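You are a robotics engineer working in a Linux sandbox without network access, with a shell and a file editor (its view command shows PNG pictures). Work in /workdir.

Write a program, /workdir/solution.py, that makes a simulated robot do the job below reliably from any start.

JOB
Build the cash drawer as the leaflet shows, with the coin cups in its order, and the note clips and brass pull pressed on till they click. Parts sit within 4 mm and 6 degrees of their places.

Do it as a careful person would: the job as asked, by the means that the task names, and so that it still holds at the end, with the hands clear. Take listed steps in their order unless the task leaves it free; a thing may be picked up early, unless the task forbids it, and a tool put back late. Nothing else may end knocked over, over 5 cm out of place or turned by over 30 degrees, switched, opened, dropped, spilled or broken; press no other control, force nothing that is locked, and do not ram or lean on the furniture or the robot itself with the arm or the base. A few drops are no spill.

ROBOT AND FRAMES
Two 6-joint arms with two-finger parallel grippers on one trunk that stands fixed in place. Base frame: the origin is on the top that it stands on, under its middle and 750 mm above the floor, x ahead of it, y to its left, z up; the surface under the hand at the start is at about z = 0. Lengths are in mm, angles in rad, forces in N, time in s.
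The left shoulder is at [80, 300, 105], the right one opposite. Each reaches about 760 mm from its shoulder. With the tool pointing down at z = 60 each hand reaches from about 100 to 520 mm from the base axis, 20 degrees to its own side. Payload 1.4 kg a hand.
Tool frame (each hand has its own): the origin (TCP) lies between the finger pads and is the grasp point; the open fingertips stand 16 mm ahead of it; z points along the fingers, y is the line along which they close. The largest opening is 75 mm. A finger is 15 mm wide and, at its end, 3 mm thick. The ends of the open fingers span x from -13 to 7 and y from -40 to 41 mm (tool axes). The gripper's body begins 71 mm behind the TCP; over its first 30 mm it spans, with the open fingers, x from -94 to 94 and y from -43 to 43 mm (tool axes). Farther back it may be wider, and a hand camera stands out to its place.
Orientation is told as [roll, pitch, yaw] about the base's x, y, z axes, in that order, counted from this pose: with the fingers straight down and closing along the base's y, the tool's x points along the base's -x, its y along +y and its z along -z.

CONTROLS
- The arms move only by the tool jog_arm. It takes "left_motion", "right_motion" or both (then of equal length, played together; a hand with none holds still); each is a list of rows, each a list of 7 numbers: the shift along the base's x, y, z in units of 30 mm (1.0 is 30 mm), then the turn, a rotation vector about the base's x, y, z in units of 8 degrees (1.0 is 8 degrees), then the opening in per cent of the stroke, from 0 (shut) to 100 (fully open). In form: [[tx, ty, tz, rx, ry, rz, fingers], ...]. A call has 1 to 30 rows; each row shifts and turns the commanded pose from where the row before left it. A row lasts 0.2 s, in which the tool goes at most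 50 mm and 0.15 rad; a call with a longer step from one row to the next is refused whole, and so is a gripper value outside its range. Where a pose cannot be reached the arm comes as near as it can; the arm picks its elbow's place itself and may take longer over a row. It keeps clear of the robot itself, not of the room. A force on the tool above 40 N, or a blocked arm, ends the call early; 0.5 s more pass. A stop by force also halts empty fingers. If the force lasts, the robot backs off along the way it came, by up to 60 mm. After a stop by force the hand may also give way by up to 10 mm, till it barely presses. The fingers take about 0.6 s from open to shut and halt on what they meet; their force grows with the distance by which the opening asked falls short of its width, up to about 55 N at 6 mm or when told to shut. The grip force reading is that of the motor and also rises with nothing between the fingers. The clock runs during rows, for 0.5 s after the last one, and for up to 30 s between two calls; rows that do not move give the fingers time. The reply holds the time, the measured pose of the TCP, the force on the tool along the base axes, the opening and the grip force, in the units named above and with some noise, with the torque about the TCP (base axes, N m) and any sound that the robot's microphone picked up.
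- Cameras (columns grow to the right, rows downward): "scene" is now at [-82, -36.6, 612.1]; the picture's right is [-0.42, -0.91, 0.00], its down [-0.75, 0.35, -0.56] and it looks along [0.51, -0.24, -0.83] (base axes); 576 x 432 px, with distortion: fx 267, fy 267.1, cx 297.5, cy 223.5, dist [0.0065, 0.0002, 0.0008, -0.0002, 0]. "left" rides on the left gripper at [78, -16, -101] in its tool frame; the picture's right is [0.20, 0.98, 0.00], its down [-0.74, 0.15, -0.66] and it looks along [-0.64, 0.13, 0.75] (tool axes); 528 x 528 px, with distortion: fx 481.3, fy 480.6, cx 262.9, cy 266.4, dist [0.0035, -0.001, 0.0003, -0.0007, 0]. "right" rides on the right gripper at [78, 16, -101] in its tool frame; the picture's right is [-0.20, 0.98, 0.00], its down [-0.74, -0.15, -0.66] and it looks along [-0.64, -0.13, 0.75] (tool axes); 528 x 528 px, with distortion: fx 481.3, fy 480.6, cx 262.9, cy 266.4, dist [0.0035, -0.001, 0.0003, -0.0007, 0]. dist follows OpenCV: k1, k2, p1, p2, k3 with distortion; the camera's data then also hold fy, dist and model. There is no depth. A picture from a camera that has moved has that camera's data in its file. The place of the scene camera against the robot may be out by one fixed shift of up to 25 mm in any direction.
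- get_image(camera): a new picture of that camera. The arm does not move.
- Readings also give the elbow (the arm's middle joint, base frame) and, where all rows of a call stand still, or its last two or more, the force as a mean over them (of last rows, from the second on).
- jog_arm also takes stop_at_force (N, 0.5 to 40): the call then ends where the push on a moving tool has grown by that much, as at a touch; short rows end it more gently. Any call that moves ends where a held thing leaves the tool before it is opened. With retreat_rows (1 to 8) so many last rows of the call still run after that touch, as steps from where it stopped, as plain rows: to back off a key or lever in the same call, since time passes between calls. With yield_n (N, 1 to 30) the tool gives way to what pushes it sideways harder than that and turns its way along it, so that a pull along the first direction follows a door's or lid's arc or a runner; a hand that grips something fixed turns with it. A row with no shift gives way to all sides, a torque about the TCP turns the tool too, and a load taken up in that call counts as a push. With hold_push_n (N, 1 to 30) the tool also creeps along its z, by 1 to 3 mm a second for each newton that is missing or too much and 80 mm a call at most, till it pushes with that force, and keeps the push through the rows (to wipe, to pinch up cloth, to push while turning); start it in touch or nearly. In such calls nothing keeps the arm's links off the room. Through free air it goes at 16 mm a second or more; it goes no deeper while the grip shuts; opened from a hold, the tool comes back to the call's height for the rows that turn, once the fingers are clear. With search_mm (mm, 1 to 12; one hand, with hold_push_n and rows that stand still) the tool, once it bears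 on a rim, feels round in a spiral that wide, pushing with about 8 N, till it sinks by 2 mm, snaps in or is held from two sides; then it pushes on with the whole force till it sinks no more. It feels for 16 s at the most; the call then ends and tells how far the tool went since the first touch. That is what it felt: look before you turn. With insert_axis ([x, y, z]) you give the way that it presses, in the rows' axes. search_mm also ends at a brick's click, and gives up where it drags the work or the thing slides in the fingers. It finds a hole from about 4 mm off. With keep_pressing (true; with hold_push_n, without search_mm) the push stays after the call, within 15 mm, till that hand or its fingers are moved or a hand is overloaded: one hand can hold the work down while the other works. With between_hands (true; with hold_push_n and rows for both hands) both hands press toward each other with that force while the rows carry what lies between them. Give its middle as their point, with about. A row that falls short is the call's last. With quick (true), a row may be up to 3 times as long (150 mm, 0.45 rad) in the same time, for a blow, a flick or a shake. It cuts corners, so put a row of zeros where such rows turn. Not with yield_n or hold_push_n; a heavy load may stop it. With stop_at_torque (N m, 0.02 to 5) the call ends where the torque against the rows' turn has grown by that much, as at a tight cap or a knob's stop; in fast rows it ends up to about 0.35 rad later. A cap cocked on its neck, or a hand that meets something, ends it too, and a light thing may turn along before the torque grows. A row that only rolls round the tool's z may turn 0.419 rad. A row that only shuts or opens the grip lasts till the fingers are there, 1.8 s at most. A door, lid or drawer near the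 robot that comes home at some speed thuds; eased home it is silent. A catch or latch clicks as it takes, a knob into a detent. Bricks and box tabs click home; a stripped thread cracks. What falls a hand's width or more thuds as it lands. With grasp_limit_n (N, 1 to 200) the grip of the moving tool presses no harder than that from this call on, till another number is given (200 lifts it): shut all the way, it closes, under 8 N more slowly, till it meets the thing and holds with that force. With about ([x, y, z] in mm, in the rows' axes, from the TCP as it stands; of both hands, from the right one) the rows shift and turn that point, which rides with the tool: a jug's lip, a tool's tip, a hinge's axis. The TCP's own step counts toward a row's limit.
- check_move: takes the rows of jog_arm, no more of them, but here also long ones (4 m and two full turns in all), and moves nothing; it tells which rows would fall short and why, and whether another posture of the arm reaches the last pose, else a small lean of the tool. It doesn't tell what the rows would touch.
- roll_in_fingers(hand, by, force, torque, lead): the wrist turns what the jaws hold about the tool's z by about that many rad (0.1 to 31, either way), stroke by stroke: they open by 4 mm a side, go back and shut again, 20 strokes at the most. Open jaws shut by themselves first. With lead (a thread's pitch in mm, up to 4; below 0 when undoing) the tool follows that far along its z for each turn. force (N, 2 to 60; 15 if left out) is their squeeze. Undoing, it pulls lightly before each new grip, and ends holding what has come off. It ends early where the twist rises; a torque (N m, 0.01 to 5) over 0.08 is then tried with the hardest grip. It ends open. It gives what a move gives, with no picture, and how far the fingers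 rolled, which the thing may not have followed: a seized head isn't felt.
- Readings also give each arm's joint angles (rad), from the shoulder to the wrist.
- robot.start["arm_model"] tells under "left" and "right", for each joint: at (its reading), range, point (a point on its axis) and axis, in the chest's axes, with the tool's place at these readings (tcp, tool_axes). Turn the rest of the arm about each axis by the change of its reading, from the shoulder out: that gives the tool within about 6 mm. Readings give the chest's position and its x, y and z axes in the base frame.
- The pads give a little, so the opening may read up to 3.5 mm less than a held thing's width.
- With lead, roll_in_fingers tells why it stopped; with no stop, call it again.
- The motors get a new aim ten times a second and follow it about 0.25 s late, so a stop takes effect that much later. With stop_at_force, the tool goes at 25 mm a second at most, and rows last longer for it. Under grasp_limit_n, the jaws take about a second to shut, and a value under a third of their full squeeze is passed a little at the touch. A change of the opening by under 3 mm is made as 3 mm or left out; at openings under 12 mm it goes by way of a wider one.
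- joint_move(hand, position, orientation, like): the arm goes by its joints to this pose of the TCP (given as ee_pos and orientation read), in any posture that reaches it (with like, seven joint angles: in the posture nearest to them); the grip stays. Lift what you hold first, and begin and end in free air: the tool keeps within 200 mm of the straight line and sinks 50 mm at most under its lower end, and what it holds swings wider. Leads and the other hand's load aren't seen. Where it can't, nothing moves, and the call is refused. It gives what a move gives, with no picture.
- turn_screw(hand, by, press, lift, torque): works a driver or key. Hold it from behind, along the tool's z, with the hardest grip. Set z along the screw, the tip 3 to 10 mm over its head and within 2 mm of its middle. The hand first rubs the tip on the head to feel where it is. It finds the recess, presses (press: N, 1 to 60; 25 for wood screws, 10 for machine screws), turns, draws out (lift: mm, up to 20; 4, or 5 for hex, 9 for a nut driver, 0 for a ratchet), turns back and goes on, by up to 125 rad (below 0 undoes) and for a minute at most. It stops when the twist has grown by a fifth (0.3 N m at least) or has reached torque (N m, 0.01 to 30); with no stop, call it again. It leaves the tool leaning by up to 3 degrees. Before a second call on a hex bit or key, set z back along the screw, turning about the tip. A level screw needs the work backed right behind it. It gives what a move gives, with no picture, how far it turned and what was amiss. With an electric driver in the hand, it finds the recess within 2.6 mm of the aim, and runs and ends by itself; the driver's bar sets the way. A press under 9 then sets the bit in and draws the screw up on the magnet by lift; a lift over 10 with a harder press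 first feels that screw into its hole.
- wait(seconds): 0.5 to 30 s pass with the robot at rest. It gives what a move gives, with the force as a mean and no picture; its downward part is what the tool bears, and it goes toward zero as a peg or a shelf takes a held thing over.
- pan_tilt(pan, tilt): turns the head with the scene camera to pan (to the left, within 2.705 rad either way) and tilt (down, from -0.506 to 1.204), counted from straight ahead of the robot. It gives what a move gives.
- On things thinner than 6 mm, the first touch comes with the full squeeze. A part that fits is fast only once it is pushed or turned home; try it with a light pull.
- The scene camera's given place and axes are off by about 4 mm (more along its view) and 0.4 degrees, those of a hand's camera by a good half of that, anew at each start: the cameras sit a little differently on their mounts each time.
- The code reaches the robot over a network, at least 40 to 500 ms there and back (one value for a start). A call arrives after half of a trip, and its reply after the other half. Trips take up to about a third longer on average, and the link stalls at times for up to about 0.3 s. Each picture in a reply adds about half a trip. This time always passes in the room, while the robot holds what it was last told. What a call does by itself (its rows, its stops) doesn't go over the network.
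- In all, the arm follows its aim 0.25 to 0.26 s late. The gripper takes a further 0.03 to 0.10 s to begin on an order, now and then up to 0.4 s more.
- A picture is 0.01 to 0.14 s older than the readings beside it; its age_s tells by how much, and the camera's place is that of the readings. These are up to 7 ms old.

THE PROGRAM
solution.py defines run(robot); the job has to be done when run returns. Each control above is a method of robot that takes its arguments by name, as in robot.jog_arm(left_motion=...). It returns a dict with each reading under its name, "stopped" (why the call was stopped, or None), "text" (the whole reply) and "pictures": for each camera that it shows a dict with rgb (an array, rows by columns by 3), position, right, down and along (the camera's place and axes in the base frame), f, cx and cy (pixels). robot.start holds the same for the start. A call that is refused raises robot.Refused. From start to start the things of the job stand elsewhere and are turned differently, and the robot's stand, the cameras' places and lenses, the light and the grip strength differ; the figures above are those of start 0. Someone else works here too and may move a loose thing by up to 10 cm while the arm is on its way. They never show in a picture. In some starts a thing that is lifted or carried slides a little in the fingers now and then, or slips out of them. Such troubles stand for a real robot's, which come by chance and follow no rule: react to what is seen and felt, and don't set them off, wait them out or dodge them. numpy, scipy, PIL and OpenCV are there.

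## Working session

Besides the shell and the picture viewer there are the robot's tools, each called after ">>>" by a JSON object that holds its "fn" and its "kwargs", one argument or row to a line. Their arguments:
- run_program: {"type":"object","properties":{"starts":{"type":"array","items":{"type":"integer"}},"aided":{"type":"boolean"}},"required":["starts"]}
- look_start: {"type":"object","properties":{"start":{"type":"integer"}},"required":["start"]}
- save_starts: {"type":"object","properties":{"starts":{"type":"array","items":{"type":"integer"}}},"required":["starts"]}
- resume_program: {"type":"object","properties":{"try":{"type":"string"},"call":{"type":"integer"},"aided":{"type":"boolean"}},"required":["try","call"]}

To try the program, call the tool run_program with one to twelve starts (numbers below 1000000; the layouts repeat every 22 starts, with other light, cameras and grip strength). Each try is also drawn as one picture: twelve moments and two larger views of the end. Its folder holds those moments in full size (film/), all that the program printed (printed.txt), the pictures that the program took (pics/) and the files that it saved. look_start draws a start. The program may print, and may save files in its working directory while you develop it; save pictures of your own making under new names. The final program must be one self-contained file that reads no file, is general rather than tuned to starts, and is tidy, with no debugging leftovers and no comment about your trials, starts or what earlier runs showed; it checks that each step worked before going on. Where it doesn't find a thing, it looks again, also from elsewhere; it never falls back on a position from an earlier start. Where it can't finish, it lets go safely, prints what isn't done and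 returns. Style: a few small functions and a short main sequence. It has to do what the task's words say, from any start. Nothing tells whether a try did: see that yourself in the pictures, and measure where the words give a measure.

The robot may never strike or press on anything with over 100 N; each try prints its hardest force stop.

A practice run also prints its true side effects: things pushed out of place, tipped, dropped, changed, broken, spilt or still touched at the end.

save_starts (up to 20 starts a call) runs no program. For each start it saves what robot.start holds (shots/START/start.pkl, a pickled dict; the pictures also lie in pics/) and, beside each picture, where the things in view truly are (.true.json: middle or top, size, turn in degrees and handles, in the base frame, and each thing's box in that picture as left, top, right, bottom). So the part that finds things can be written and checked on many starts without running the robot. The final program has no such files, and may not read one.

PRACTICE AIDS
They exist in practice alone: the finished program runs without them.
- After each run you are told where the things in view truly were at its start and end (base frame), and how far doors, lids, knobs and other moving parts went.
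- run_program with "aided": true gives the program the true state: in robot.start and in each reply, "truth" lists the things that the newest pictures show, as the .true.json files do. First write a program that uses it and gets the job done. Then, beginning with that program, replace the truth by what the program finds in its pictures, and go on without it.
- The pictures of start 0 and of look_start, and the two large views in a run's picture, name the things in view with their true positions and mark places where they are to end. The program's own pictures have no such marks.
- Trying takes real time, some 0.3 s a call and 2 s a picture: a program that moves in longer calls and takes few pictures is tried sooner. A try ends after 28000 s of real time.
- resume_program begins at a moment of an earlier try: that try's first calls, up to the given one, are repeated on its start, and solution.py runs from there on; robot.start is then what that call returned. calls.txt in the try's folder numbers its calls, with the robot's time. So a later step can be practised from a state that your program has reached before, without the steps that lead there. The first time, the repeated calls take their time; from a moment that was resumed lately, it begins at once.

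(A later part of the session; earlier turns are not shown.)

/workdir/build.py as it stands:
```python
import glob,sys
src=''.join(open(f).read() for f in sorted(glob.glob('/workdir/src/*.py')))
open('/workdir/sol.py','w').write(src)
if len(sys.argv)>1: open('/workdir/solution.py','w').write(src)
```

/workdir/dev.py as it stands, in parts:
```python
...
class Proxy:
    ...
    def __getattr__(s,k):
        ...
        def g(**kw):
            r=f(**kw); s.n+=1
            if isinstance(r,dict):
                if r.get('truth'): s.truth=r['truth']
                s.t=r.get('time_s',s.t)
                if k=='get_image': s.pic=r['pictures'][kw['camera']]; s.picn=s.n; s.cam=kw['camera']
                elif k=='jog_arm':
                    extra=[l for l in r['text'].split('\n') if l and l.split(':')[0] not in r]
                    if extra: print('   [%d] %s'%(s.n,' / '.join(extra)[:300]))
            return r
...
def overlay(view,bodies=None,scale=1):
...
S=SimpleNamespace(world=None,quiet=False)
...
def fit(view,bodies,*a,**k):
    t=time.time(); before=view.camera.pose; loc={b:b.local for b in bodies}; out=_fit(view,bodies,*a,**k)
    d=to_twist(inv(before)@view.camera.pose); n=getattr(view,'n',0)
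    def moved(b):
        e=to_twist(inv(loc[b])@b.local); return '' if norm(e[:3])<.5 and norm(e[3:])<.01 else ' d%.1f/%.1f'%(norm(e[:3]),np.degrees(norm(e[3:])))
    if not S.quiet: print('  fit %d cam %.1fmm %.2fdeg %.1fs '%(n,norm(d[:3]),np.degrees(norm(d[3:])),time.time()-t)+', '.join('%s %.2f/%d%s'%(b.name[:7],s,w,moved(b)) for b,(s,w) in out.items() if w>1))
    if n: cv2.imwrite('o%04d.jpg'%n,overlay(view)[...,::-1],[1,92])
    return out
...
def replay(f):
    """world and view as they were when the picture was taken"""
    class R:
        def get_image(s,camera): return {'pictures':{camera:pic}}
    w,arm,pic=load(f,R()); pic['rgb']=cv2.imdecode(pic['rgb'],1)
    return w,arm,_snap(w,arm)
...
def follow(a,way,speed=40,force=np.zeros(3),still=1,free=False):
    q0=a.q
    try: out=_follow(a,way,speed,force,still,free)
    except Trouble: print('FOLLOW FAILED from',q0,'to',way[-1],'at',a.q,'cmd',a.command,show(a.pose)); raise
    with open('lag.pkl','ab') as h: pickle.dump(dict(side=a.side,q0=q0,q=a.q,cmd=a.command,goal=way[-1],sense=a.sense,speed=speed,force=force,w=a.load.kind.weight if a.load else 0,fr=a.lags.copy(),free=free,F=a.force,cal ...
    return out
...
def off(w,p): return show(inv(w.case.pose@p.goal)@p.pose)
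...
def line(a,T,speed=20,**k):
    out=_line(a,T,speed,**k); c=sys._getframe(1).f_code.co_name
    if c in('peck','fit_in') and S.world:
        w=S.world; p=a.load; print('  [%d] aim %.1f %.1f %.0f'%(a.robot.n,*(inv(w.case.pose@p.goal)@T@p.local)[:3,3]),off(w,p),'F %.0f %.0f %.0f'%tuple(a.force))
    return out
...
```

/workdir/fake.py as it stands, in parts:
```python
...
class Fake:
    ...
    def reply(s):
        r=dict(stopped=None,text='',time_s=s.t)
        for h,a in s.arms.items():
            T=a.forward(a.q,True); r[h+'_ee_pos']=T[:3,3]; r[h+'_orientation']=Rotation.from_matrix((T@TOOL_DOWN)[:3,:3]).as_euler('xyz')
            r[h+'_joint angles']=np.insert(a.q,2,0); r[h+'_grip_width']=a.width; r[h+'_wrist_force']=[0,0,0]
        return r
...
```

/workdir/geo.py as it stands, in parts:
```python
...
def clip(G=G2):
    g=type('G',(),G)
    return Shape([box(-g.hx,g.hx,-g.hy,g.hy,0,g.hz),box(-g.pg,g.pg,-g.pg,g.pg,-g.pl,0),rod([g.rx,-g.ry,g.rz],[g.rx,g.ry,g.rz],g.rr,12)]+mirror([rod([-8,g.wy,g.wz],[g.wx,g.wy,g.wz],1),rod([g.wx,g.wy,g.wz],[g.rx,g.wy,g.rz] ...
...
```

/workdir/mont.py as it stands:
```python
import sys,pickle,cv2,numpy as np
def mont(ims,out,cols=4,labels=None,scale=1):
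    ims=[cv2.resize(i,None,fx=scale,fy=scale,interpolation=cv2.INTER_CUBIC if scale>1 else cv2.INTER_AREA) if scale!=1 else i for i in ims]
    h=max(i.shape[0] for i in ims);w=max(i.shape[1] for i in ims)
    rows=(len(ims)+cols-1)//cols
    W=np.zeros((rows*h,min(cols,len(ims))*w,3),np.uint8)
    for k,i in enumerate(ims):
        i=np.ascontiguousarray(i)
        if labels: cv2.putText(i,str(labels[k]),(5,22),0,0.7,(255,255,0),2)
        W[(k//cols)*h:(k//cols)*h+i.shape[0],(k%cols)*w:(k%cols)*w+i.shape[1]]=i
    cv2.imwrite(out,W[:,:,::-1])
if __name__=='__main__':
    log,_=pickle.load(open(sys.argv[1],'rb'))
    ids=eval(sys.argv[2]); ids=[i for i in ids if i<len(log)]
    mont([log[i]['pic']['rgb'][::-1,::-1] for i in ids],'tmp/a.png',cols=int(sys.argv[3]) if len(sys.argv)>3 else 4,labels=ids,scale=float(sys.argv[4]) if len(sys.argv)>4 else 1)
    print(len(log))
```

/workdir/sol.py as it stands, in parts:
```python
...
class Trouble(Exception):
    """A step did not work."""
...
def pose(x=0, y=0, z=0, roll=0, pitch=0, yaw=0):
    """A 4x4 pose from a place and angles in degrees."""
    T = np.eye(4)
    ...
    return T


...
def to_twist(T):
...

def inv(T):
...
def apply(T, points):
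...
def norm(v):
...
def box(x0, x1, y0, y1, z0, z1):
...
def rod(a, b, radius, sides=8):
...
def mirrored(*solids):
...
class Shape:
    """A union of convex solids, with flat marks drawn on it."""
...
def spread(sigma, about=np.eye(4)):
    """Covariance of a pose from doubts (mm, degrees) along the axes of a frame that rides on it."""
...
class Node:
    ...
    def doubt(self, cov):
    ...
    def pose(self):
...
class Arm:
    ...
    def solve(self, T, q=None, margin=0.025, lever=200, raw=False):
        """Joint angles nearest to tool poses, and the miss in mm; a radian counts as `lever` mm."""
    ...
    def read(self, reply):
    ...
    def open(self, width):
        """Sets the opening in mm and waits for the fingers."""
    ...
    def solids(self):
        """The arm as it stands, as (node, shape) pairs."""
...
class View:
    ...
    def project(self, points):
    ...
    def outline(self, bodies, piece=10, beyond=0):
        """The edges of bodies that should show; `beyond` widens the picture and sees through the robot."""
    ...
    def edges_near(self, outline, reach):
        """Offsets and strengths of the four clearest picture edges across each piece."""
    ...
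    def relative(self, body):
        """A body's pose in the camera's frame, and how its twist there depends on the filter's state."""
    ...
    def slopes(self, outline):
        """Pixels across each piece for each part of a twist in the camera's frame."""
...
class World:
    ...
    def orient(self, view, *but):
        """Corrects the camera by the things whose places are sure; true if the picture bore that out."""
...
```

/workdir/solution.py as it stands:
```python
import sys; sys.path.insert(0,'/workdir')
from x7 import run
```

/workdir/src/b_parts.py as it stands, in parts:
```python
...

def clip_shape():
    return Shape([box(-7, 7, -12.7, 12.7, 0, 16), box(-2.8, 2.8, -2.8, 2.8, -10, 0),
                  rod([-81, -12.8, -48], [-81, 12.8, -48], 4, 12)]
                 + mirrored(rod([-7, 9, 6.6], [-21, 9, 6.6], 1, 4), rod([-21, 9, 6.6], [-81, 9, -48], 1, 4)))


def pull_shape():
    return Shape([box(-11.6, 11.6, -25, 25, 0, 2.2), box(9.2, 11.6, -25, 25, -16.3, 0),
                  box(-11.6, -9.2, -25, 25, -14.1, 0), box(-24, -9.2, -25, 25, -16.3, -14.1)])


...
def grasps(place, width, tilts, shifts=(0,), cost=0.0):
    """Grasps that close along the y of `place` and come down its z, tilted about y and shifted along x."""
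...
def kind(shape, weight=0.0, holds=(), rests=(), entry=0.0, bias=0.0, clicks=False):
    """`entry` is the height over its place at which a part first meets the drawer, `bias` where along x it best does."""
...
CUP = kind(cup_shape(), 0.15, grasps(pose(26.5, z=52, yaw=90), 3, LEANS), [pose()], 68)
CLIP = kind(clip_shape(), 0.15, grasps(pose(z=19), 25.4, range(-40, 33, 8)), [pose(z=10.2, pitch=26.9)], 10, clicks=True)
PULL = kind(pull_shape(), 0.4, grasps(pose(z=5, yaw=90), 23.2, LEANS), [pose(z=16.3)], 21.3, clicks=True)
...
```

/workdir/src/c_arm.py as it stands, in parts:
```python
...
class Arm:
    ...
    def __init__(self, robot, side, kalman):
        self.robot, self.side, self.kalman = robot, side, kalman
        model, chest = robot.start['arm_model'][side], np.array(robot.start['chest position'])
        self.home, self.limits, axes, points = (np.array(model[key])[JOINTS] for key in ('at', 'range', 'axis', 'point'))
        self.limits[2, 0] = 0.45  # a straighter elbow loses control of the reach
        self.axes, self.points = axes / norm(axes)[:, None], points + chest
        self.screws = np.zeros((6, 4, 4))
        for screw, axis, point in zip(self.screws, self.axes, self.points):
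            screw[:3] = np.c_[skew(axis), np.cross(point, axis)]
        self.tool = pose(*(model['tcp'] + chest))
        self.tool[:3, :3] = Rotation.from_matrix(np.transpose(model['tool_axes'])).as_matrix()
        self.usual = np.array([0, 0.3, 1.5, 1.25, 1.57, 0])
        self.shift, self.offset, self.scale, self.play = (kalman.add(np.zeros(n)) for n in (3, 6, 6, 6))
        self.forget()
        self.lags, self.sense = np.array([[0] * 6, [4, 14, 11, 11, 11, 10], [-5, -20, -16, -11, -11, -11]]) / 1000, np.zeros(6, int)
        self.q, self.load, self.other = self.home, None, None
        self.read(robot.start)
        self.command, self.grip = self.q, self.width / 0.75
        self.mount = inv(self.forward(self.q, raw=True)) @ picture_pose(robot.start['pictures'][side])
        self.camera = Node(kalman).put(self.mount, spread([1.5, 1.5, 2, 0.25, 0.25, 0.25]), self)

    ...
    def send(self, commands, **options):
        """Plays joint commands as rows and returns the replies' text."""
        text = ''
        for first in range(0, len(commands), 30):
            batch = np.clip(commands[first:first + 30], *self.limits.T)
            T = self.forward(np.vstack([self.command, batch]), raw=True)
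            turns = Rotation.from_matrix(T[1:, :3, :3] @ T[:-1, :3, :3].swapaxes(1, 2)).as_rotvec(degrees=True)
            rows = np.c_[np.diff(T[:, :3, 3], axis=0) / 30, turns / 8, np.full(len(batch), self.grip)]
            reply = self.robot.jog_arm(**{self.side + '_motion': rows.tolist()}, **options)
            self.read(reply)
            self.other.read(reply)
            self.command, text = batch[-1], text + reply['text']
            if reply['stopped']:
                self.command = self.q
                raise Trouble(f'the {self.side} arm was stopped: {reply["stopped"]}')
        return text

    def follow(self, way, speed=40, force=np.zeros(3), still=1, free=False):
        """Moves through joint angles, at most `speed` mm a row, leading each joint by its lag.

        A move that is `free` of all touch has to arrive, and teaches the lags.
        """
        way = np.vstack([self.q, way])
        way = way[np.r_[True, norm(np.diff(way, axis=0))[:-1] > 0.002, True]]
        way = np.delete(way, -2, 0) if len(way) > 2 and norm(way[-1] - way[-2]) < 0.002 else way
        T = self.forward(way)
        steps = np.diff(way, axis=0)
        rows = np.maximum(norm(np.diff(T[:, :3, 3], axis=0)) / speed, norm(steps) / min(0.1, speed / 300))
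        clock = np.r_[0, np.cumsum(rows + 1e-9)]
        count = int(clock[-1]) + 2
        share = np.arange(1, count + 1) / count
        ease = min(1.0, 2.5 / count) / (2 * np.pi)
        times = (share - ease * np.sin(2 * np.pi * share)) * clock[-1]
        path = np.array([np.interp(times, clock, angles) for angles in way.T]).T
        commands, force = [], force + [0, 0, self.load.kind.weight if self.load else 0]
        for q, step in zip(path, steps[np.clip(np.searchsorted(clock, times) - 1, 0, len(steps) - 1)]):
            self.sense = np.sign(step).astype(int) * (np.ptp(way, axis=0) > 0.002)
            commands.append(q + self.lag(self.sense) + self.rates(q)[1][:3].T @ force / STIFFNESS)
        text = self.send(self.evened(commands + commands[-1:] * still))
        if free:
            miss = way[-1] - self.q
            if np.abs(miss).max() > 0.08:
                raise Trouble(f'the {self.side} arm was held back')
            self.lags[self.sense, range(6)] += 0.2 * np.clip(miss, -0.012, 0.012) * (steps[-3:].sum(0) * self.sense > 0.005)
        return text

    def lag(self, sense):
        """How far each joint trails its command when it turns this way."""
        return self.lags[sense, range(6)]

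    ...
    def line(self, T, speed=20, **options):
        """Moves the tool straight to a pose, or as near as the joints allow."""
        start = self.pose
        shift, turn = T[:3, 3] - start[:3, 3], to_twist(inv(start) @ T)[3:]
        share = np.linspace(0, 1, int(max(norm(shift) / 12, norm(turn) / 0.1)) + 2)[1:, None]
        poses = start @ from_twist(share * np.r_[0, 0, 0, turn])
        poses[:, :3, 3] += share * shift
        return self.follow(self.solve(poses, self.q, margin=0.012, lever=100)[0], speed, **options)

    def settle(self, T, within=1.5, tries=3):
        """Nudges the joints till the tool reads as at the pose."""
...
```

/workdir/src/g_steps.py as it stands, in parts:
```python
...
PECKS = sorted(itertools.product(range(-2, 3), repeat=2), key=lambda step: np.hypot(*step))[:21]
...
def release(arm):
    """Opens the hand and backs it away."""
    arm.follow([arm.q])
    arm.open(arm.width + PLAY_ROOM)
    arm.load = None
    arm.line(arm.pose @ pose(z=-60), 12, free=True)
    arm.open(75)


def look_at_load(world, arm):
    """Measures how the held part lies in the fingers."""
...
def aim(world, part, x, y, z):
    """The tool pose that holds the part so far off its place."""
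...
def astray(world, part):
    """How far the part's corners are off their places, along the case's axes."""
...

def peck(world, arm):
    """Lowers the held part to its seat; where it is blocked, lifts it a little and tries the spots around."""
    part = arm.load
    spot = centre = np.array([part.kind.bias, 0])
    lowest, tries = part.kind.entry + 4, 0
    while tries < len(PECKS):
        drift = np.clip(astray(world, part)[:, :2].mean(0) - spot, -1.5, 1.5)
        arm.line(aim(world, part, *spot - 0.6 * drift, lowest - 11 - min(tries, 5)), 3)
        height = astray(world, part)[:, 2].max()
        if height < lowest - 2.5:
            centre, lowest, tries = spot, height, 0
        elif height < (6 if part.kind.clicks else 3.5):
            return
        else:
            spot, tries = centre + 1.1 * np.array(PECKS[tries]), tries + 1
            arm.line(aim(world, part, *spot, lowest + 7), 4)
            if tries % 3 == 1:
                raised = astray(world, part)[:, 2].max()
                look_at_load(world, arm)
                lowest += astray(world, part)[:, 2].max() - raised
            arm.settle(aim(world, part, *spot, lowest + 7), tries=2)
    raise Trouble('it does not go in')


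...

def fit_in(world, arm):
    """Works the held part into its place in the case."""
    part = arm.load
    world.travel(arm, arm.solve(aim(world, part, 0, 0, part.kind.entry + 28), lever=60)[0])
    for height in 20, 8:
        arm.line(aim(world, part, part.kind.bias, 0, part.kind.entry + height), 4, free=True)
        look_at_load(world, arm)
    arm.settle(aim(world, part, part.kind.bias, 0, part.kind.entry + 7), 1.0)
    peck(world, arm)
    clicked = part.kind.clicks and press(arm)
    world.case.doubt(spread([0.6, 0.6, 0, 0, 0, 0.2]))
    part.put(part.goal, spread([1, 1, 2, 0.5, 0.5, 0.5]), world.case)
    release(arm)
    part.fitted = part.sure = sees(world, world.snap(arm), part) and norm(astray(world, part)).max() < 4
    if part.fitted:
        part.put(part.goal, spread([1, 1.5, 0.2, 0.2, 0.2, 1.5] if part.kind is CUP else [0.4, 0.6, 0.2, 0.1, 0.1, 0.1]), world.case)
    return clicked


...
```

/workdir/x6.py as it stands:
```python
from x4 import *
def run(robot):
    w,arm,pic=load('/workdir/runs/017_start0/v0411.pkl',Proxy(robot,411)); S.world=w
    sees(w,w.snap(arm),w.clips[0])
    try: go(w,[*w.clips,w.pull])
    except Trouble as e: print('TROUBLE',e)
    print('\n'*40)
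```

View /workdir/tmp/a.png

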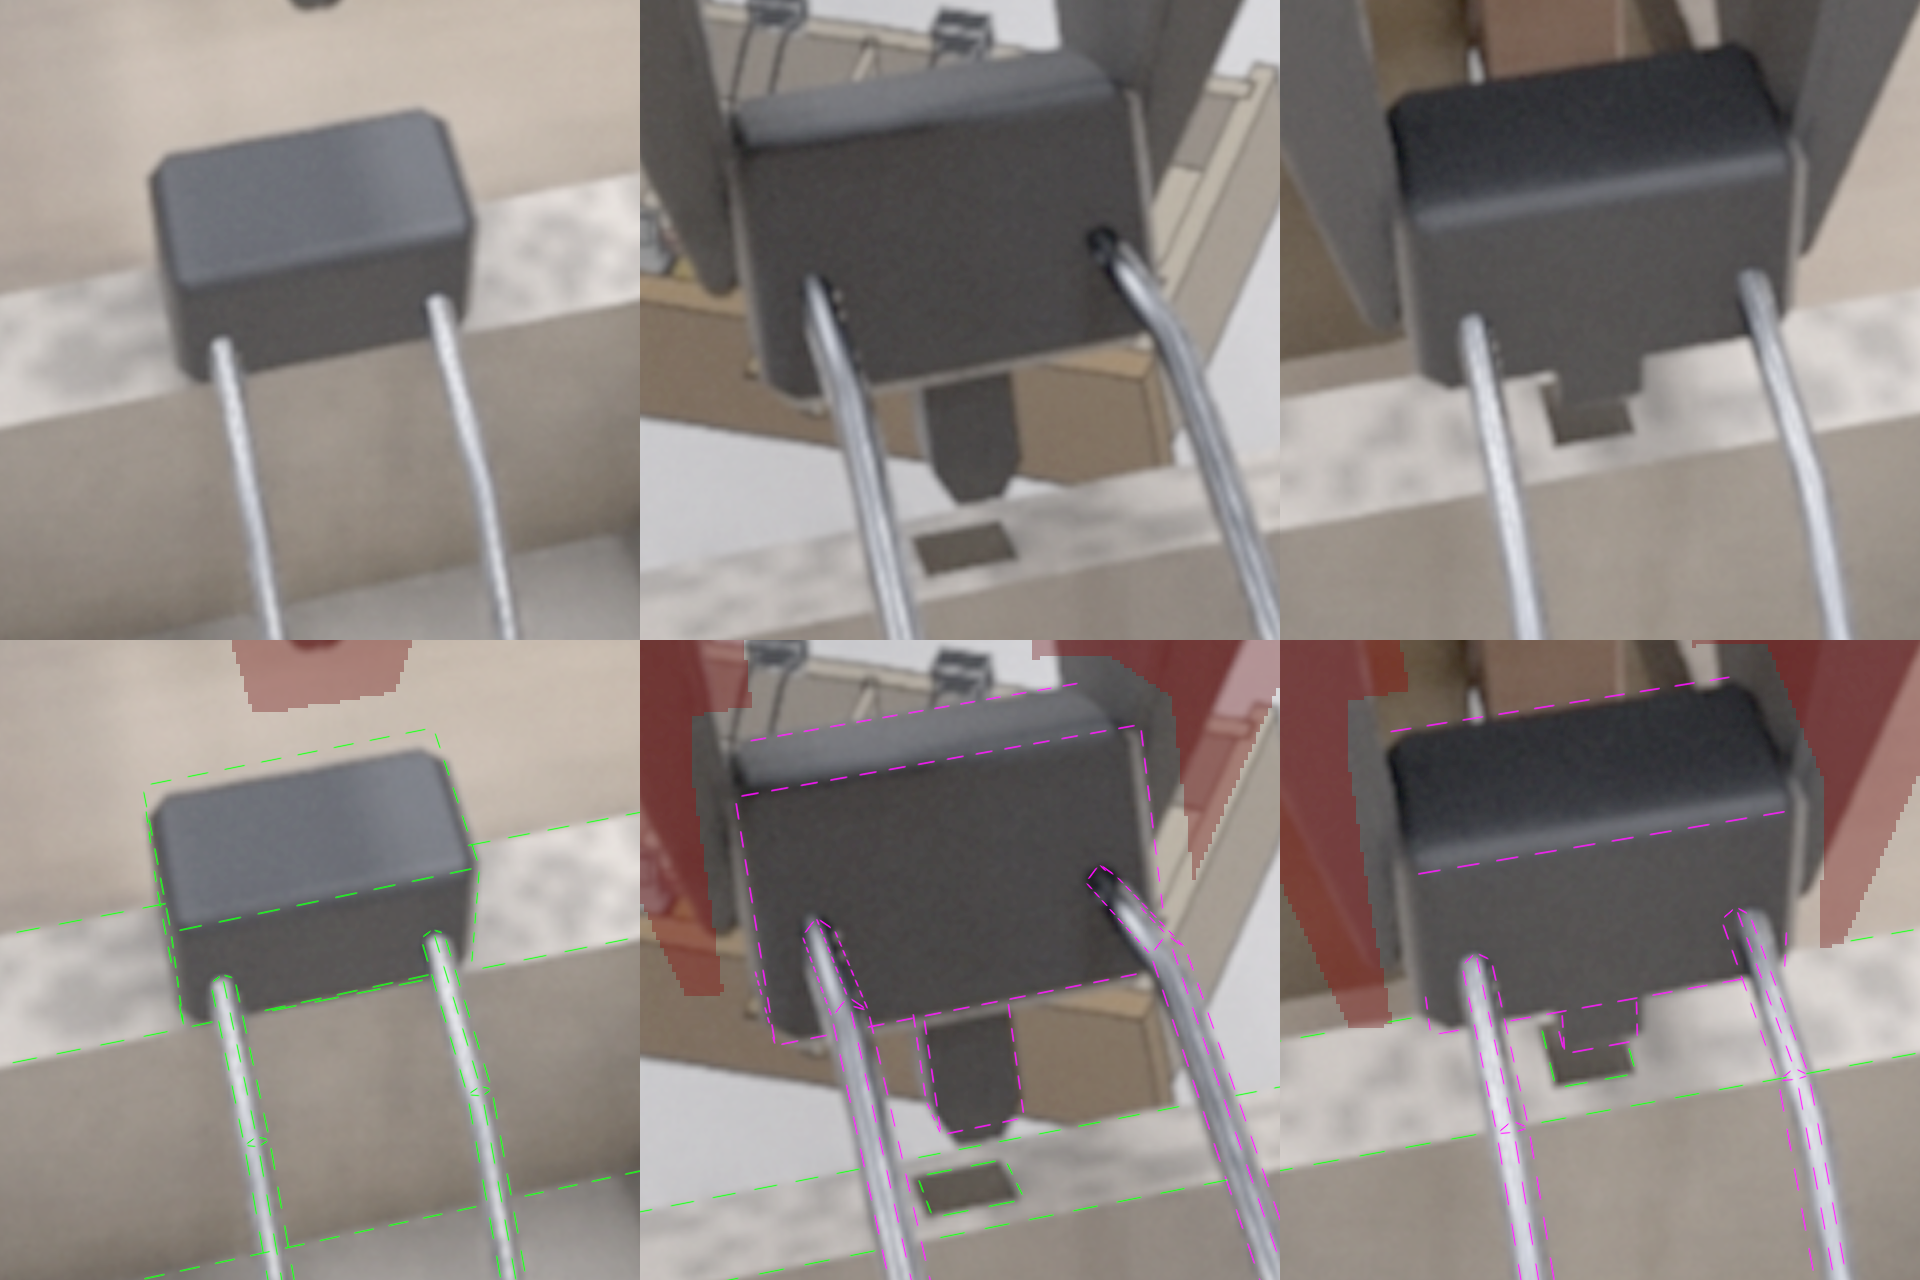

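```bash
cd /workdir; cat > bfit.py <<'E'
"""bundle fit of shape parameters; items = [(view, body)]"""
from dev import *
S.quiet=True
def bundle(items,make,p,sig,rounds=6,extra=None):
    keys=list(p); p=dict(p); p0=dict(p); n=len(keys)
    base=[(v.camera.kalman.x.copy(),v.camera.kalman.cov.copy()) for v,b in items]
    for it in range(rounds):
        sh=make(**p); dE=[]
        for k in keys:
            q=dict(p); q[k]+=.05; e=make(**q).edges; assert e.shape==sh.edges.shape,k; dE.append((e-sh.edges)/.05)
        dE=np.array(dE); A=np.diag([1/sig.get(k,3)**2 for k in keys]); g=A@np.array([p0[k]-p[k] for k in keys]); tot=0; cnt=0
        for (v,b),(x0,c0) in zip(items,base):
            K=v.camera.kalman; K.x,K.cov=x0.copy(),c0.copy(); b.shape=sh; v.scene=[(m,sh if m is b else s) for m,s in v.scene]
            T0,J=v.relative(b); C=J@c0@J.T
            sh_,wt=sol.fit(v,[b],.3)[b]
            if sh_<.4 or wt<10: continue
            T,_=v.relative(b); d=to_twist(T@inv(T0))
            o=v.outline([b],piece=6); off,st=v.edges_near(o,3); st=st**2/(st**2+.06**2)*np.sqrt(st/(st.max(1,keepdims=True)+1e-9))
            gate=1.6 if it<rounds/2 else 1.0
            odds=st*np.exp(-.5*(off/gate)**2); found=odds.sum(1)/(odds.sum(1)+.15); r=(odds*off).sum(1)/(odds.sum(1)+1e-9)
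            _,e,c=np.unique(o.edge,return_inverse=True,return_counts=True)
            W=found*o.weight/(.5**2+c[e]*.2**2); H=v.slopes(o); E=sh.edges[o.edge]
            t=(norm(o.local-E[:,0])/norm(E[:,1]-E[:,0]))[None,:,None]
            dp=(dE[:,o.edge,0]*(1-t)+dE[:,o.edge,1]*t)@T[:3,:3].T; G=(dp*H[:,:3]).sum(-1).T
            Ci=np.linalg.inv(C+np.eye(6)*1e-9); B=np.linalg.inv(H.T*W@H+Ci); GH=G.T*W@H
            A+=G.T*W@G-GH@B@GH.T; g+=G.T*W@r-GH@B@(H.T*W@r-Ci@d); tot+=found@o.weight; cnt+=o.weight.sum()
        if extra:
            for co,val in extra:
                a=np.array([co.get(k,0) for k in keys]); A+=np.outer(a,a)*100; g+=a*100*(val-a@[p[k] for k in keys])
        step=np.linalg.solve(A,g)*1.3
        for k,s in zip(keys,step): p[k]+=s
        print(it,'share %.3f'%(tot/cnt),{k:round(float(x),1) for k,x in p.items()})
    print('sd',dict(zip(keys,np.sqrt(np.diag(np.linalg.inv(A))).round(2).tolist())))
    return p
def crops(items,h=90,s=3,at=None):
    out=[]
    for v,b in items:
        p=(527-v.project(apply(b.pose,[b.shape.middle if at is None else at]))[0]).astype(int).clip(h,527-h)
        out.append(np.clip((overlay(v,[b],s)[(p[1]-h)*s:(p[1]+h)*s,(p[0]-h)*s:(p[0]+h)*s]/255.)**.6*255,0,255).astype(np.uint8))
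    return out
E
cat > tmp/f1.py <<'E'
from bfit import *
from mont import mont
import glob
items=[]
fs=['runs/017_start0/v%04d.pkl'%n for n in(394,402,411)]+sorted(glob.glob('runs/019_start0/v*.pkl'))[1:]+['runs/020_start0/v%04d.pkl'%n for n in(456,482)]+sorted(glob.glob('runs/014_start[03]/v00[01]*.pkl'))
for f in fs:
    for k in range(3):
        w,arm,v=replay(f); c=w.clips[k]
        if not c.known or v.outline([c]).weight.sum()<30 or (k==1 and f>'runs/019_start0/v0490'): continue
        w.orient(v,*w.clips); c.doubt(spread([1.5,1,1.5,.5,1,.5]))
        sh,wt=sol.fit(v,[c],1.1)[c]
        if sh>.5: items.append((v,c))
print(len(items))
def make(hx,hx1,hy,hz,c,pw,pl,pt,tip,wy,wz,bx,bz,rx,rz,r,rl,wr):
    head=np.r_[box(-hx,hx1,c-hy,hy-c,c,hz-c),box(c-hx,hx1-c,-hy,hy,c,hz-c),box(c-hx,hx1-c,c-hy,hy-c,0,hz)]
    peg=np.r_[box(-pw,pw,-pw,pw,-pt,0),box(-tip,tip,-tip,tip,-pl,-pl)[::2]]
    a=np.arange(12)*np.pi/6; roll=[[rx+r*np.cos(t),s*rl,rz+r*np.sin(t)] for s in(1,-1) for t in a]
    def wire(p,q):
        p,q=np.array(p),np.array(q); d=(q-p)/norm(q-p); u=np.array([0,1.,0]); n=np.cross(d,u)
        return [e+wr*k for e in(p,q) for k in(u,n,-u,-n)]
    return Shape([head,peg,roll]+mirrored(wire([-hx,wy,wz],[bx,wy,bz]),wire([bx,wy,bz],[rx,wy,rz])))
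p=bundle(items,make,dict(hx=7,hx1=7,hy=13,hz=16.5,c=1.2,pw=2.8,pl=12.5,pt=9.5,tip=1.6,wy=9,wz=6.6,bx=-21,bz=6,rx=-81,rz=-46.5,r=4,rl=13,wr=1),dict(hy=.05,c=.3),8,[(dict(hx1=1,rx=-1,r=1),92),(dict(hz=1,rz=-1,r=1),68)])
mont(crops(items[:40:3],h=100,s=2,at=[-15,0,0])[:12],'tmp/a.png',cols=4)
E
PYTHONPATH=. timeout 560 python tmp/f1.py
```

```text
Traceback (most recent call last):
  File "/workdir/tmp/f1.py", line 1, in <module>
    from bfit import *
  File "/workdir/bfit.py", line 2, in <module>
    from dev import *
  File "/workdir/dev.py", line 4, in <module>
    import sys,pickle,time,io,copy,numpy as np,cv2
ModuleNotFoundError: No module named 'cv2'
```

View /workdir/tmp/a.png

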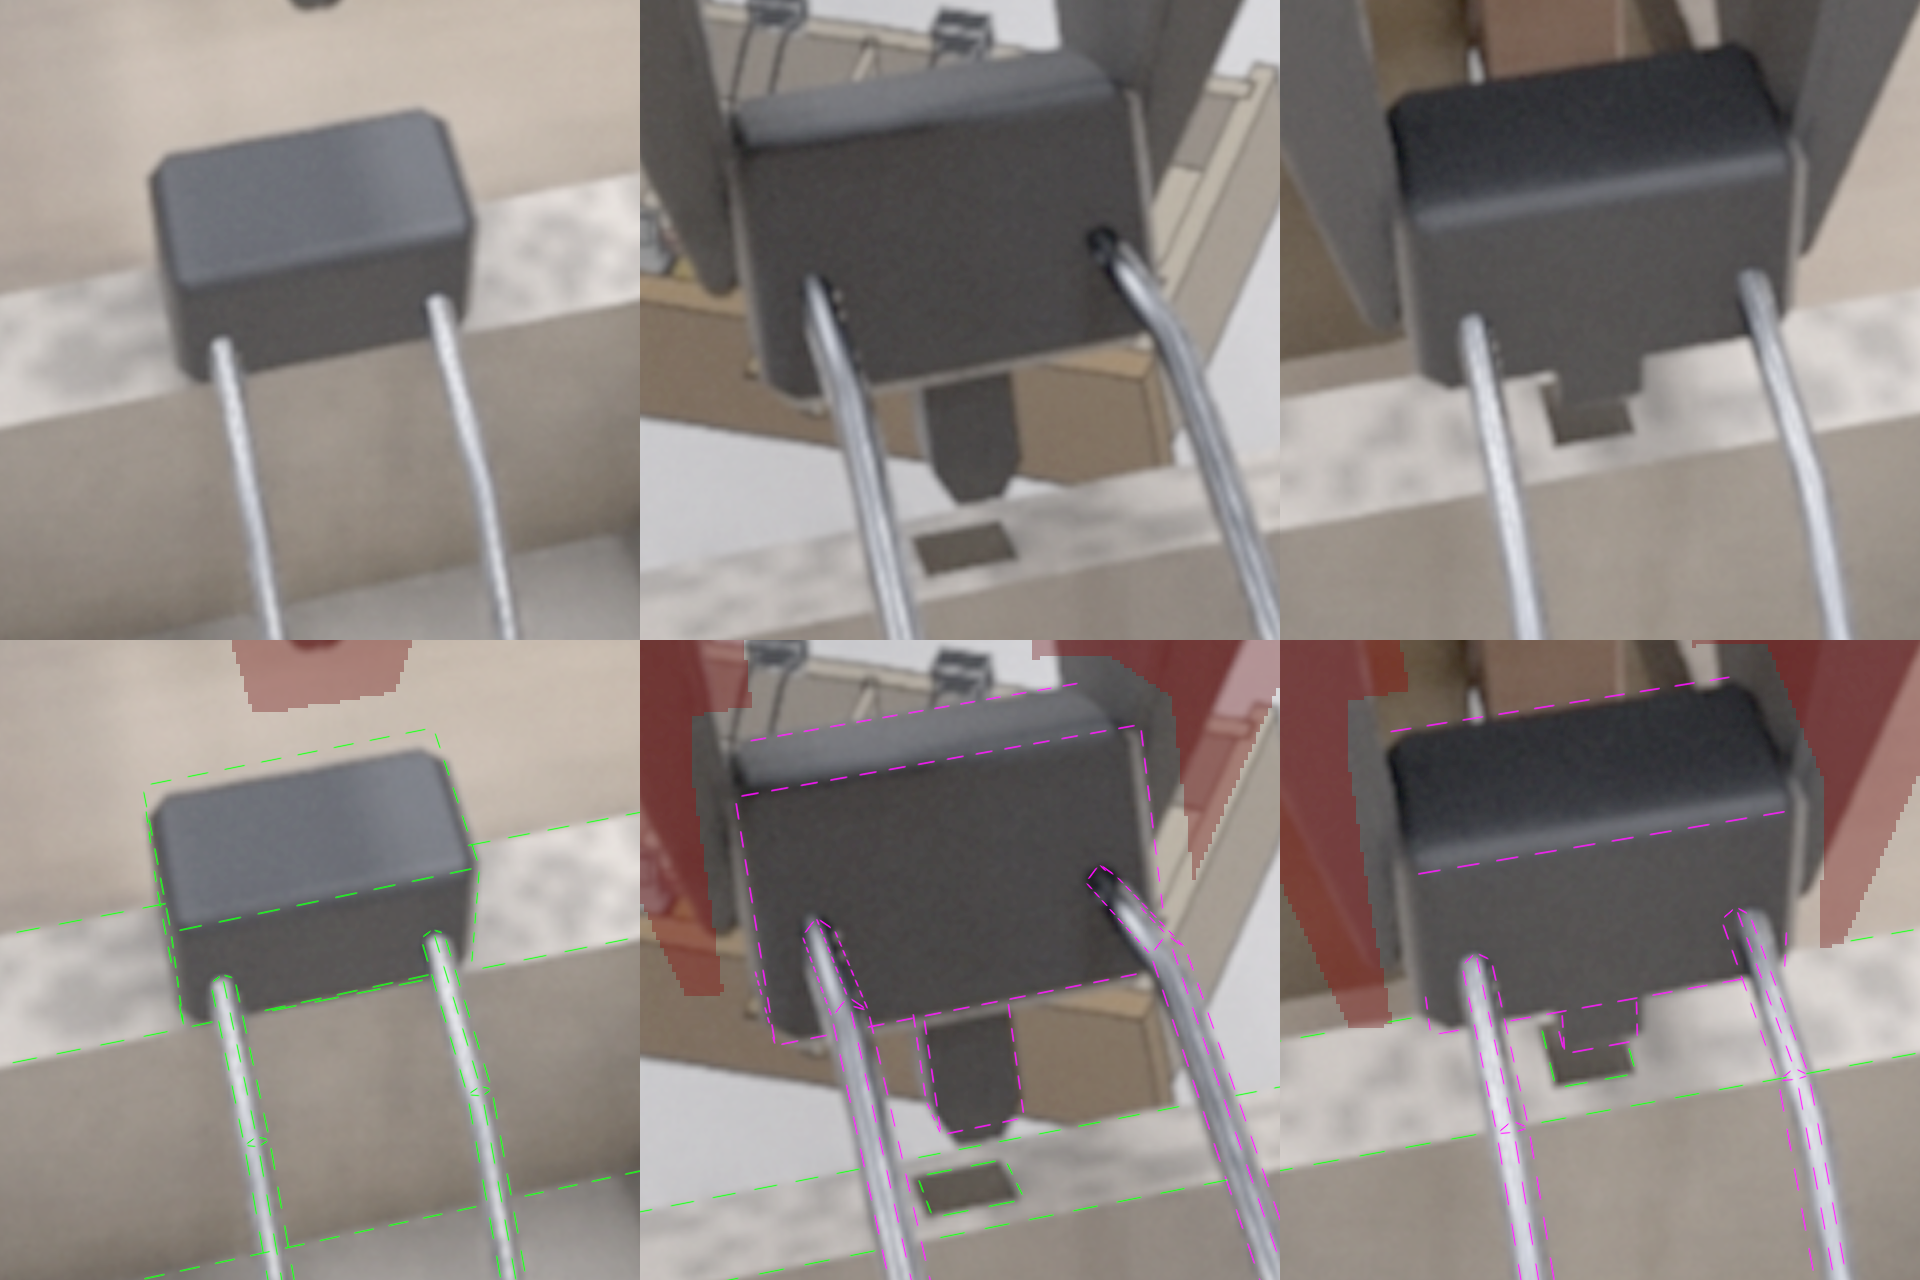

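```bash
cd /workdir; timeout 560 python - < tmp/f1.py
```

```text
38
0 share 0.802 {'hx': 7.2, 'hx1': 6.2, 'hy': 12.8, 'hz': 16.7, 'c': 0.9, 'pw': 2.9, 'pl': 12.3, 'pt': 7.8, 'tip': 1.5, 'wy': 9.0, 'wz': 7.0, 'bx': -21.3, 'bz': 6.2, 'rx': -82.0, 'rz': -47.7, 'r': 3.8, 'rl': 12.8, 'wr': 0.8}
1 share 0.823 {'hx': 7.6, 'hx1': 5.3, 'hy': 12.7, 'hz': 17.0, 'c': 0.8, 'pw': 3.0, 'pl': 12.5, 'pt': 8.3, 'tip': 1.2, 'wy': 9.1, 'wz': 7.2, 'bx': -21.9, 'bz': 6.5, 'rx': -82.9, 'rz': -47.1, 'r': 3.8, 'rl': 12.8, 'wr': 0.7}
2 share 0.833 {'hx': 7.2, 'hx1': 5.6, 'hy': 12.7, 'hz': 17.1, 'c': 0.7, 'pw': 3.0, 'pl': 11.7, 'pt': 8.2, 'tip': 1.1, 'wy': 9.1, 'wz': 7.3, 'bx': -21.6, 'bz': 6.5, 'rx': -82.6, 'rz': -47.1, 'r': 3.8, 'rl': 12.8, 'wr': 0.7}
3 share 0.839 {'hx': 7.2, 'hx1': 5.6, 'hy': 12.7, 'hz': 17.1, 'c': 0.7, 'pw': 3.0, 'pl': 11.3, 'pt': 8.2, 'tip': 1.5, 'wy': 9.1, 'wz': 7.3, 'bx': -21.7, 'bz': 6.6, 'rx': -82.6, 'rz': -47.1, 'r': 3.8, 'rl': 12.8, 'wr': 0.7}
4 share 0.793 {'hx': 7.0, 'hx1': 5.8, 'hy': 12.8, 'hz': 17.1, 'c': 0.8, 'pw': 3.0, 'pl': 11.1, 'pt': 8.0, 'tip': 1.5, 'wy': 9.1, 'wz': 7.4, 'bx': -21.6, 'bz': 6.7, 'rx': -82.3, 'rz': -47.0, 'r': 3.9, 'rl': 12.8, 'wr': 0.7}
5 share 0.785 {'hx': 7.1, 'hx1': 5.7, 'hy': 12.8, 'hz': 17.2, 'c': 0.8, 'pw': 3.0, 'pl': 11.1, 'pt': 8.0, 'tip': 1.5, 'wy': 9.1, 'wz': 7.4, 'bx': -21.7, 'bz': 6.6, 'rx': -82.4, 'rz': -46.9, 'r': 3.9, 'rl': 12.8, 'wr': 0.7}
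6 share 0.784 {'hx': 7.1, 'hx1': 5.7, 'hy': 12.8, 'hz': 17.3, 'c': 0.9, 'pw': 3.0, 'pl': 11.1, 'pt': 7.9, 'tip': 1.5, 'wy': 9.1, 'wz': 7.5, 'bx': -21.8, 'bz': 6.6, 'rx': -82.4, 'rz': -46.8, 'r': 3.9, 'rl': 12.8, 'wr': 0.7}
7 share 0.785 {'hx': 7.1, 'hx1': 5.7, 'hy': 12.8, 'hz': 17.3, 'c': 0.9, 'pw': 3.0, 'pl': 11.1, 'pt': 8.0, 'tip': 1.5, 'wy': 9.1, 'wz': 7.5, 'bx': -21.8, 'bz': 6.6, 'rx': -82.4, 'rz': -46.8, 'r': 3.9, 'rl': 12.8, 'wr': 0.7}
sd {'hx': 0.16, 'hx1': 0.15, 'hy': 0.02, 'hz': 0.05, 'c': 0.01, 'pw': 0.03, 'pl': 0.16, 'pt': 0.18, 'tip': 0.11, 'wy': 0.02, 'wz': 0.06, 'bx': 0.18, 'bz': 0.1, 'rx': 0.18, 'rz': 0.11, 'r': 0.02, 'rl': 0.04, 'wr': 0.01}
```

```bash
cd /workdir; python - <<'E'
def sub(f,a,b):
    s=open(f).read(); assert a in s,(f,a); open(f,'w').write(s.replace(a,b,1))
s=open('src/b_parts.py').read()
a=s.index('def clip_shape'); b=s.index('def pull_shape')
s=s[:a]+'''def clip_shape():
    head = np.r_[box(-6.5, 6.5, -12, 12, 1.5, 17.1), box(-5.6, 5.6, -12.9, 12.9, 1.5, 17.1), box(-5.6, 5.6, -12, 12, 0.6, 18)]
    peg = np.r_[box(-2.9, 2.9, -2.9, 2.9, -7.3, 0.6), box(-1.5, 1.5, -1.5, 1.5, -10.4, -10.4)[::2]]
    wire = [-6.5, 9.1, 8.2], [-21.1, 9.1, 7.3], [-81.7, 9.1, -46.1]
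    return Shape([head, peg, rod([-81.7, -12.8, -46.1], [-81.7, 12.8, -46.1], 3.9, 12)]
                 + mirrored(rod(*wire[:2], 0.8, 4), rod(*wire[1:], 0.8, 4)))


'''+s[b:]
open('src/b_parts.py','w').write(s)
E
python build.py; python - <<'E'
from sol import *
from scipy.optimize import brentq
c=CLIP.shape.corners
f=lambda a:apply(pose(pitch=a),CLIP.shape.solids[1])[:,2].min()-apply(pose(pitch=a),CLIP.shape.solids[2])[:,2].min()
a=brentq(f,0,60); print(a,apply(pose(pitch=a),c)[:,2].min(),np.ptp(apply(pose(pitch=a),c)[:,2]))
E
```

```text
25.685406317777215 -10.022493802589388 28.671073405971256
```

```bash
cd /workdir; cat > sub.py <<'E'
def sub(f,a,b):
    s=open(f).read(); assert s.count(a)>=1,(f,a); open(f,'w').write(s.replace(a,b,1))
def cut(f,a,b,new):
    s=open(f).read(); i=s.index(a); j=s.index(b,i+1) if b else len(s); open(f,'w').write(s[:i]+new+s[j:])
E
python - <<'E'
from sub import *
sub('src/b_parts.py',"grasps(pose(z=19), 25.4, range(-40, 33, 8)), [pose(z=10.2, pitch=26.9)], 10,","grasps(pose(z=19), 25.6, range(-40, 33, 8)), [pose(z=10, pitch=25.7)], 10.4,")
sub('src/c_arm.py','''        """Plays joint commands as rows and returns the replies' text."""
        text = \'\'
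''','''        """Plays joint commands as rows, and counts the clicks heard."""
''')
sub('src/c_arm.py',"self.command, text = batch[-1], text + reply['text']","self.command, self.clicks = batch[-1], self.clicks + ('click' in reply['text'])")
sub('src/c_arm.py','''{reply["stopped"]}')
        return text
''','''{reply["stopped"]}')
''')
sub('src/c_arm.py',"text = self.send(","self.send(")
sub('src/c_arm.py',"""self.sense > 0.005)
        return text
""","""self.sense > 0.005)

    def push(self, force=0):
        \"\"\"Bears down with a force from where the tool is; with none, it eases off.\"\"\"
        self.follow([self.q], force=np.array([0, 0, -force]), still=2)
""")
sub('src/c_arm.py',"        return self.follow(self.solve(","        self.follow(self.solve(")
sub('src/c_arm.py',"self.q, self.load, self.other = self.home, None, None","self.q, self.load, self.other, self.clicks = self.home, None, None, 0")
sub('src/g_steps.py',"""    arm.follow([arm.q])
    arm.open(arm.width""","""    arm.push()
    arm.open(arm.width""")
cut('src/g_steps.py',"        elif height < (6 if","def fit_in",'''            continue
        arm.push()
        look_at_load(world, arm)
        lowest = astray(world, part)[:, 2].max()
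        if lowest < 5:
            return
        spot, tries = centre + 1.1 * np.array(PECKS[tries]), tries + 1
        arm.line(aim(world, part, *spot, lowest + 5), 4)
        arm.settle(aim(world, part, *spot, lowest + 5), tries=2)
    raise Trouble('it does not go in')


def press(arm):
    """Presses down ever harder, till something clicks."""
    for force in range(8, 40, 4):
        if not arm.clicks:
            arm.push(force)
    arm.push()


''')
sub('src/g_steps.py',"""    peck(world, arm)
    clicked = part.kind.clicks and press(arm)
""","""    arm.clicks = 0
    peck(world, arm)
    if part.kind.clicks:
        press(arm)
""")
sub('src/g_steps.py',"    return clicked\n","")
sub('dev.py',"if l and l.split(':')[0] not in r]","if l and not l.startswith(('left_','right_','left j','right j','chest','head','time_s'))]")
E
python build.py; sed -i 's/    sees(w,w.snap(arm),w.clips\[0\])/    for a in w.arms: a.clicks=0\n    for c in w.clips: c.base=c.base@pose(z=-.7)\n    sees(w,w.snap(arm),w.clips[0])/' x6.py; printf "import sys; sys.path.insert(0,'/workdir')\nfrom x6 import run\n" > solution.py; python -c "import x6"
```

```text
(no output)
```

>>> {"fn": "resume_program", "kwargs": {
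  "try": "017_start0",
  "call": 411
}}

```text
start 0: the program ran to its end; ended at 1319 s after 135 calls; force stops 0; side effects: till clip2 is still touched; picture: runs/021_start0/film.png
truly, at the start (base frame, mm): notched cross rail middle [346.0, -560.0, 23.0], turned -90.0 degrees; drawer divider middle [270.0, -560.0, 29.0], turned -90.0 degrees; drawer divider middle [308.0, -560.0, 29.0], turned -90.0 degrees; grooved back board middle [388.0, -560.0, 32.0], turned -90.0 degrees; oak drawer front middle [440.0, -560.0, 41.0], turned -90.0 degrees; coin cup middle [95.0, 53.0, 27.0], turned -154.0 degrees; coin cup middle [310.0, 141.0, 27.0], turned -92.0 degrees; coin cup middle [320.0, 43.0, 27.0], turned 139.0 degrees; coin cup middle [194.0, -11.0, 27.0], turned -81.0 degrees; coin cup middle [121.0, -109.0, 27.0], turned -78.0 degrees; coin cup middle [190.0, 93.0, 27.0], turned 108.0 degrees; note clip middle [426.0, 150.0, 34.0], turned -90.0 degrees; note clip middle [426.0, 100.0, 34.0], turned -90.0 degrees; note clip middle [426.0, 50.0, 34.0], turned -90.0 degrees; brass edge pull middle [455.0, -21.0, 9.0], turned 37.0 degrees; yellow plug middle [331.0, 280.0, 7.0], turned -90.0 degrees
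truly, at the end (base frame, mm): notched cross rail middle [298.0, -214.0, 25.0], turned -90.0 degrees; drawer divider middle [334.0, -169.0, 31.0], turned -1.0 degrees; drawer divider middle [333.0, -261.0, 31.0], turned -1.0 degrees; grooved back board middle [432.0, -216.0, 34.0], turned -90.0 degrees; oak drawer front middle [226.0, -215.0, 42.0], turned -90.0 degrees; coin cup middle [265.0, -103.0, 35.0], turned -91.0 degrees; coin cup middle [264.0, -144.0, 35.0], turned -91.0 degrees; coin cup middle [265.0, -194.0, 35.0], turned -91.0 degrees; coin cup middle [263.0, -236.0, 35.0], turned -91.0 degrees; coin cup middle [264.0, -284.0, 35.0], turned -91.0 degrees; coin cup middle [265.0, -326.0, 35.0], turned -91.0 degrees; note clip middle [393.0, -216.0, 44.0], turned -90.0 degrees; note clip middle [394.0, -124.0, 44.0], turned -91.0 degrees; note clip middle [393.0, -308.0, 43.0], turned -91.0 degrees; brass edge pull middle [455.0, -21.0, 9.0], turned 37.0 degrees; cash drawer case middle [340.0, -215.0, 30.0], turned -90.0 degrees
am 2.1mm 0.28deg 0.4s case 0.72/27 d0.9/0.1, back bo 0.78/83, divider 0.68/27, note cl 0.61/45
  fit 518 cam 0.0mm 0.01deg 0.1s note cl 0.67/50 d1.2/0.2
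 fit_in -> None [518]
  fitted True (0.0 0.0 0.0 | 0.00 0.00 -0.00)
CHECKPOINT note clip 518 t=1256
===== note clip
route note clip [('right', '(0.0 0.0 19.0 | 180.00 40.00 180.00)', None)]
  fit 520 cam 1.1mm 0.22deg 0.4s clip ho 0.80/54
  fit 520 cam 0.0mm 0.01deg 0.3s note cl 0.66/59 d0.5/0.1
 hold [526] width 25.2 (0.4 -0.6 0.0 | 0.10 0.04 -0.03)
  [529] aim -0.0 0.0 30 (-0.2 0.8 32.8 | -0.02 -0.02 0.09) F 4 0 2
  fit 530 cam 1.1mm 0.20deg 0.4s case 0.72/30 d0.6/0.1, back bo 0.76/71, divider 0.83/2, note cl 0.01/3
  fit 530 cam 0.0mm 0.00deg 0.1s note cl 0.72/136 d3.0/1.1
   in hand (9.3 -0.0 16.1 | -179.81 -38.93 179.76) off (1.0 1.3 33.2 | -0.04 -0.92 0.34)
  [531] aim 0.0 0.0 18 (0.3 -0.4 18.1 | 0.02 -0.23 0.00) F -0 0 3
  fit 532 cam 0.7mm 0.19deg 0.3s case 0.70/34, back bo 0.79/78, divider 0.77/12
  fit 532 cam 0.0mm 0.00deg 0.2s note cl 0.72/135
   in hand (9.1 -0.0 16.2 | -179.72 -39.08 179.75) off (0.8 0.2 19.1 | 0.07 -0.21 0.14)
  [536] aim 0.4 0.1 3 (0.8 0.2 2.1 | -0.18 0.32 -0.08) F -1 -1 4
  [537] aim -0.4 -0.1 -8 (1.2 -0.1 0.7 | 0.02 -0.29 -0.17) F -1 1 10
  fit 539 cam 0.9mm 0.17deg 0.4s case 0.76/38, back bo 0.77/76, divider 0.57/28
  fit 539 cam 0.0mm 0.00deg 0.2s note cl 0.72/129
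   in hand (9.2 -0.0 16.2 | -179.75 -39.29 179.81) off (1.2 -0.7 1.4 | -0.18 -0.38 -0.24)
   press [540] [ 0  0 -8] (-0.4 0.2 -0.5 | -0.33 -0.27 -0.23) F [ 4.3 -1.9  8.3]
   press [541] [  0   0 -12] (-3.0 0.6 -1.8 | -0.19 -0.05 -0.07) F [ 1.8 -0.5 11.6]
   press [542] [  0   0 -16] (-4.4 0.6 -3.3 | -0.20 0.07 -0.07) F [ 1.4 -1.1 14.5]
   press [543] [  0   0 -20] (-6.6 1.1 -6.3 | -0.21 0.24 -0.13) F [ 2.9 -1.2 15.7]
   press [544] [  0   0 -24] (-8.0 1.7 -10.6 | -0.06 0.42 -0.16) F [ 4.1 -1.9 18.9]
   [545] heard: snap
   press [545] [  0   0 -28] (-8.5 1.6 -13.0 | -0.15 0.54 -0.23) F [ 4.5 -1.3 25.3]
   [546] stops so far: 1 / stopped in row 4 (right hand): the arm was blocked; the commanded pose is now the measured one
FOLLOW FAILED from [-0.   -0.11  2.26  0.24  1.6  -0.03] to [-0.   -0.11  2.26  0.24  1.6  -0.03] at [-0.   -0.13  2.25  0.22  1.6  -0.03] cmd [-0.   -0.13  2.25  0.22  1.6  -0.03] (428.4 -306.9 77.3 | -179.52 41.40 179.58)
TROUBLE the right arm was stopped: stopped in row 4 (right hand): the arm was blocked; the commanded pose is now the measured one
```

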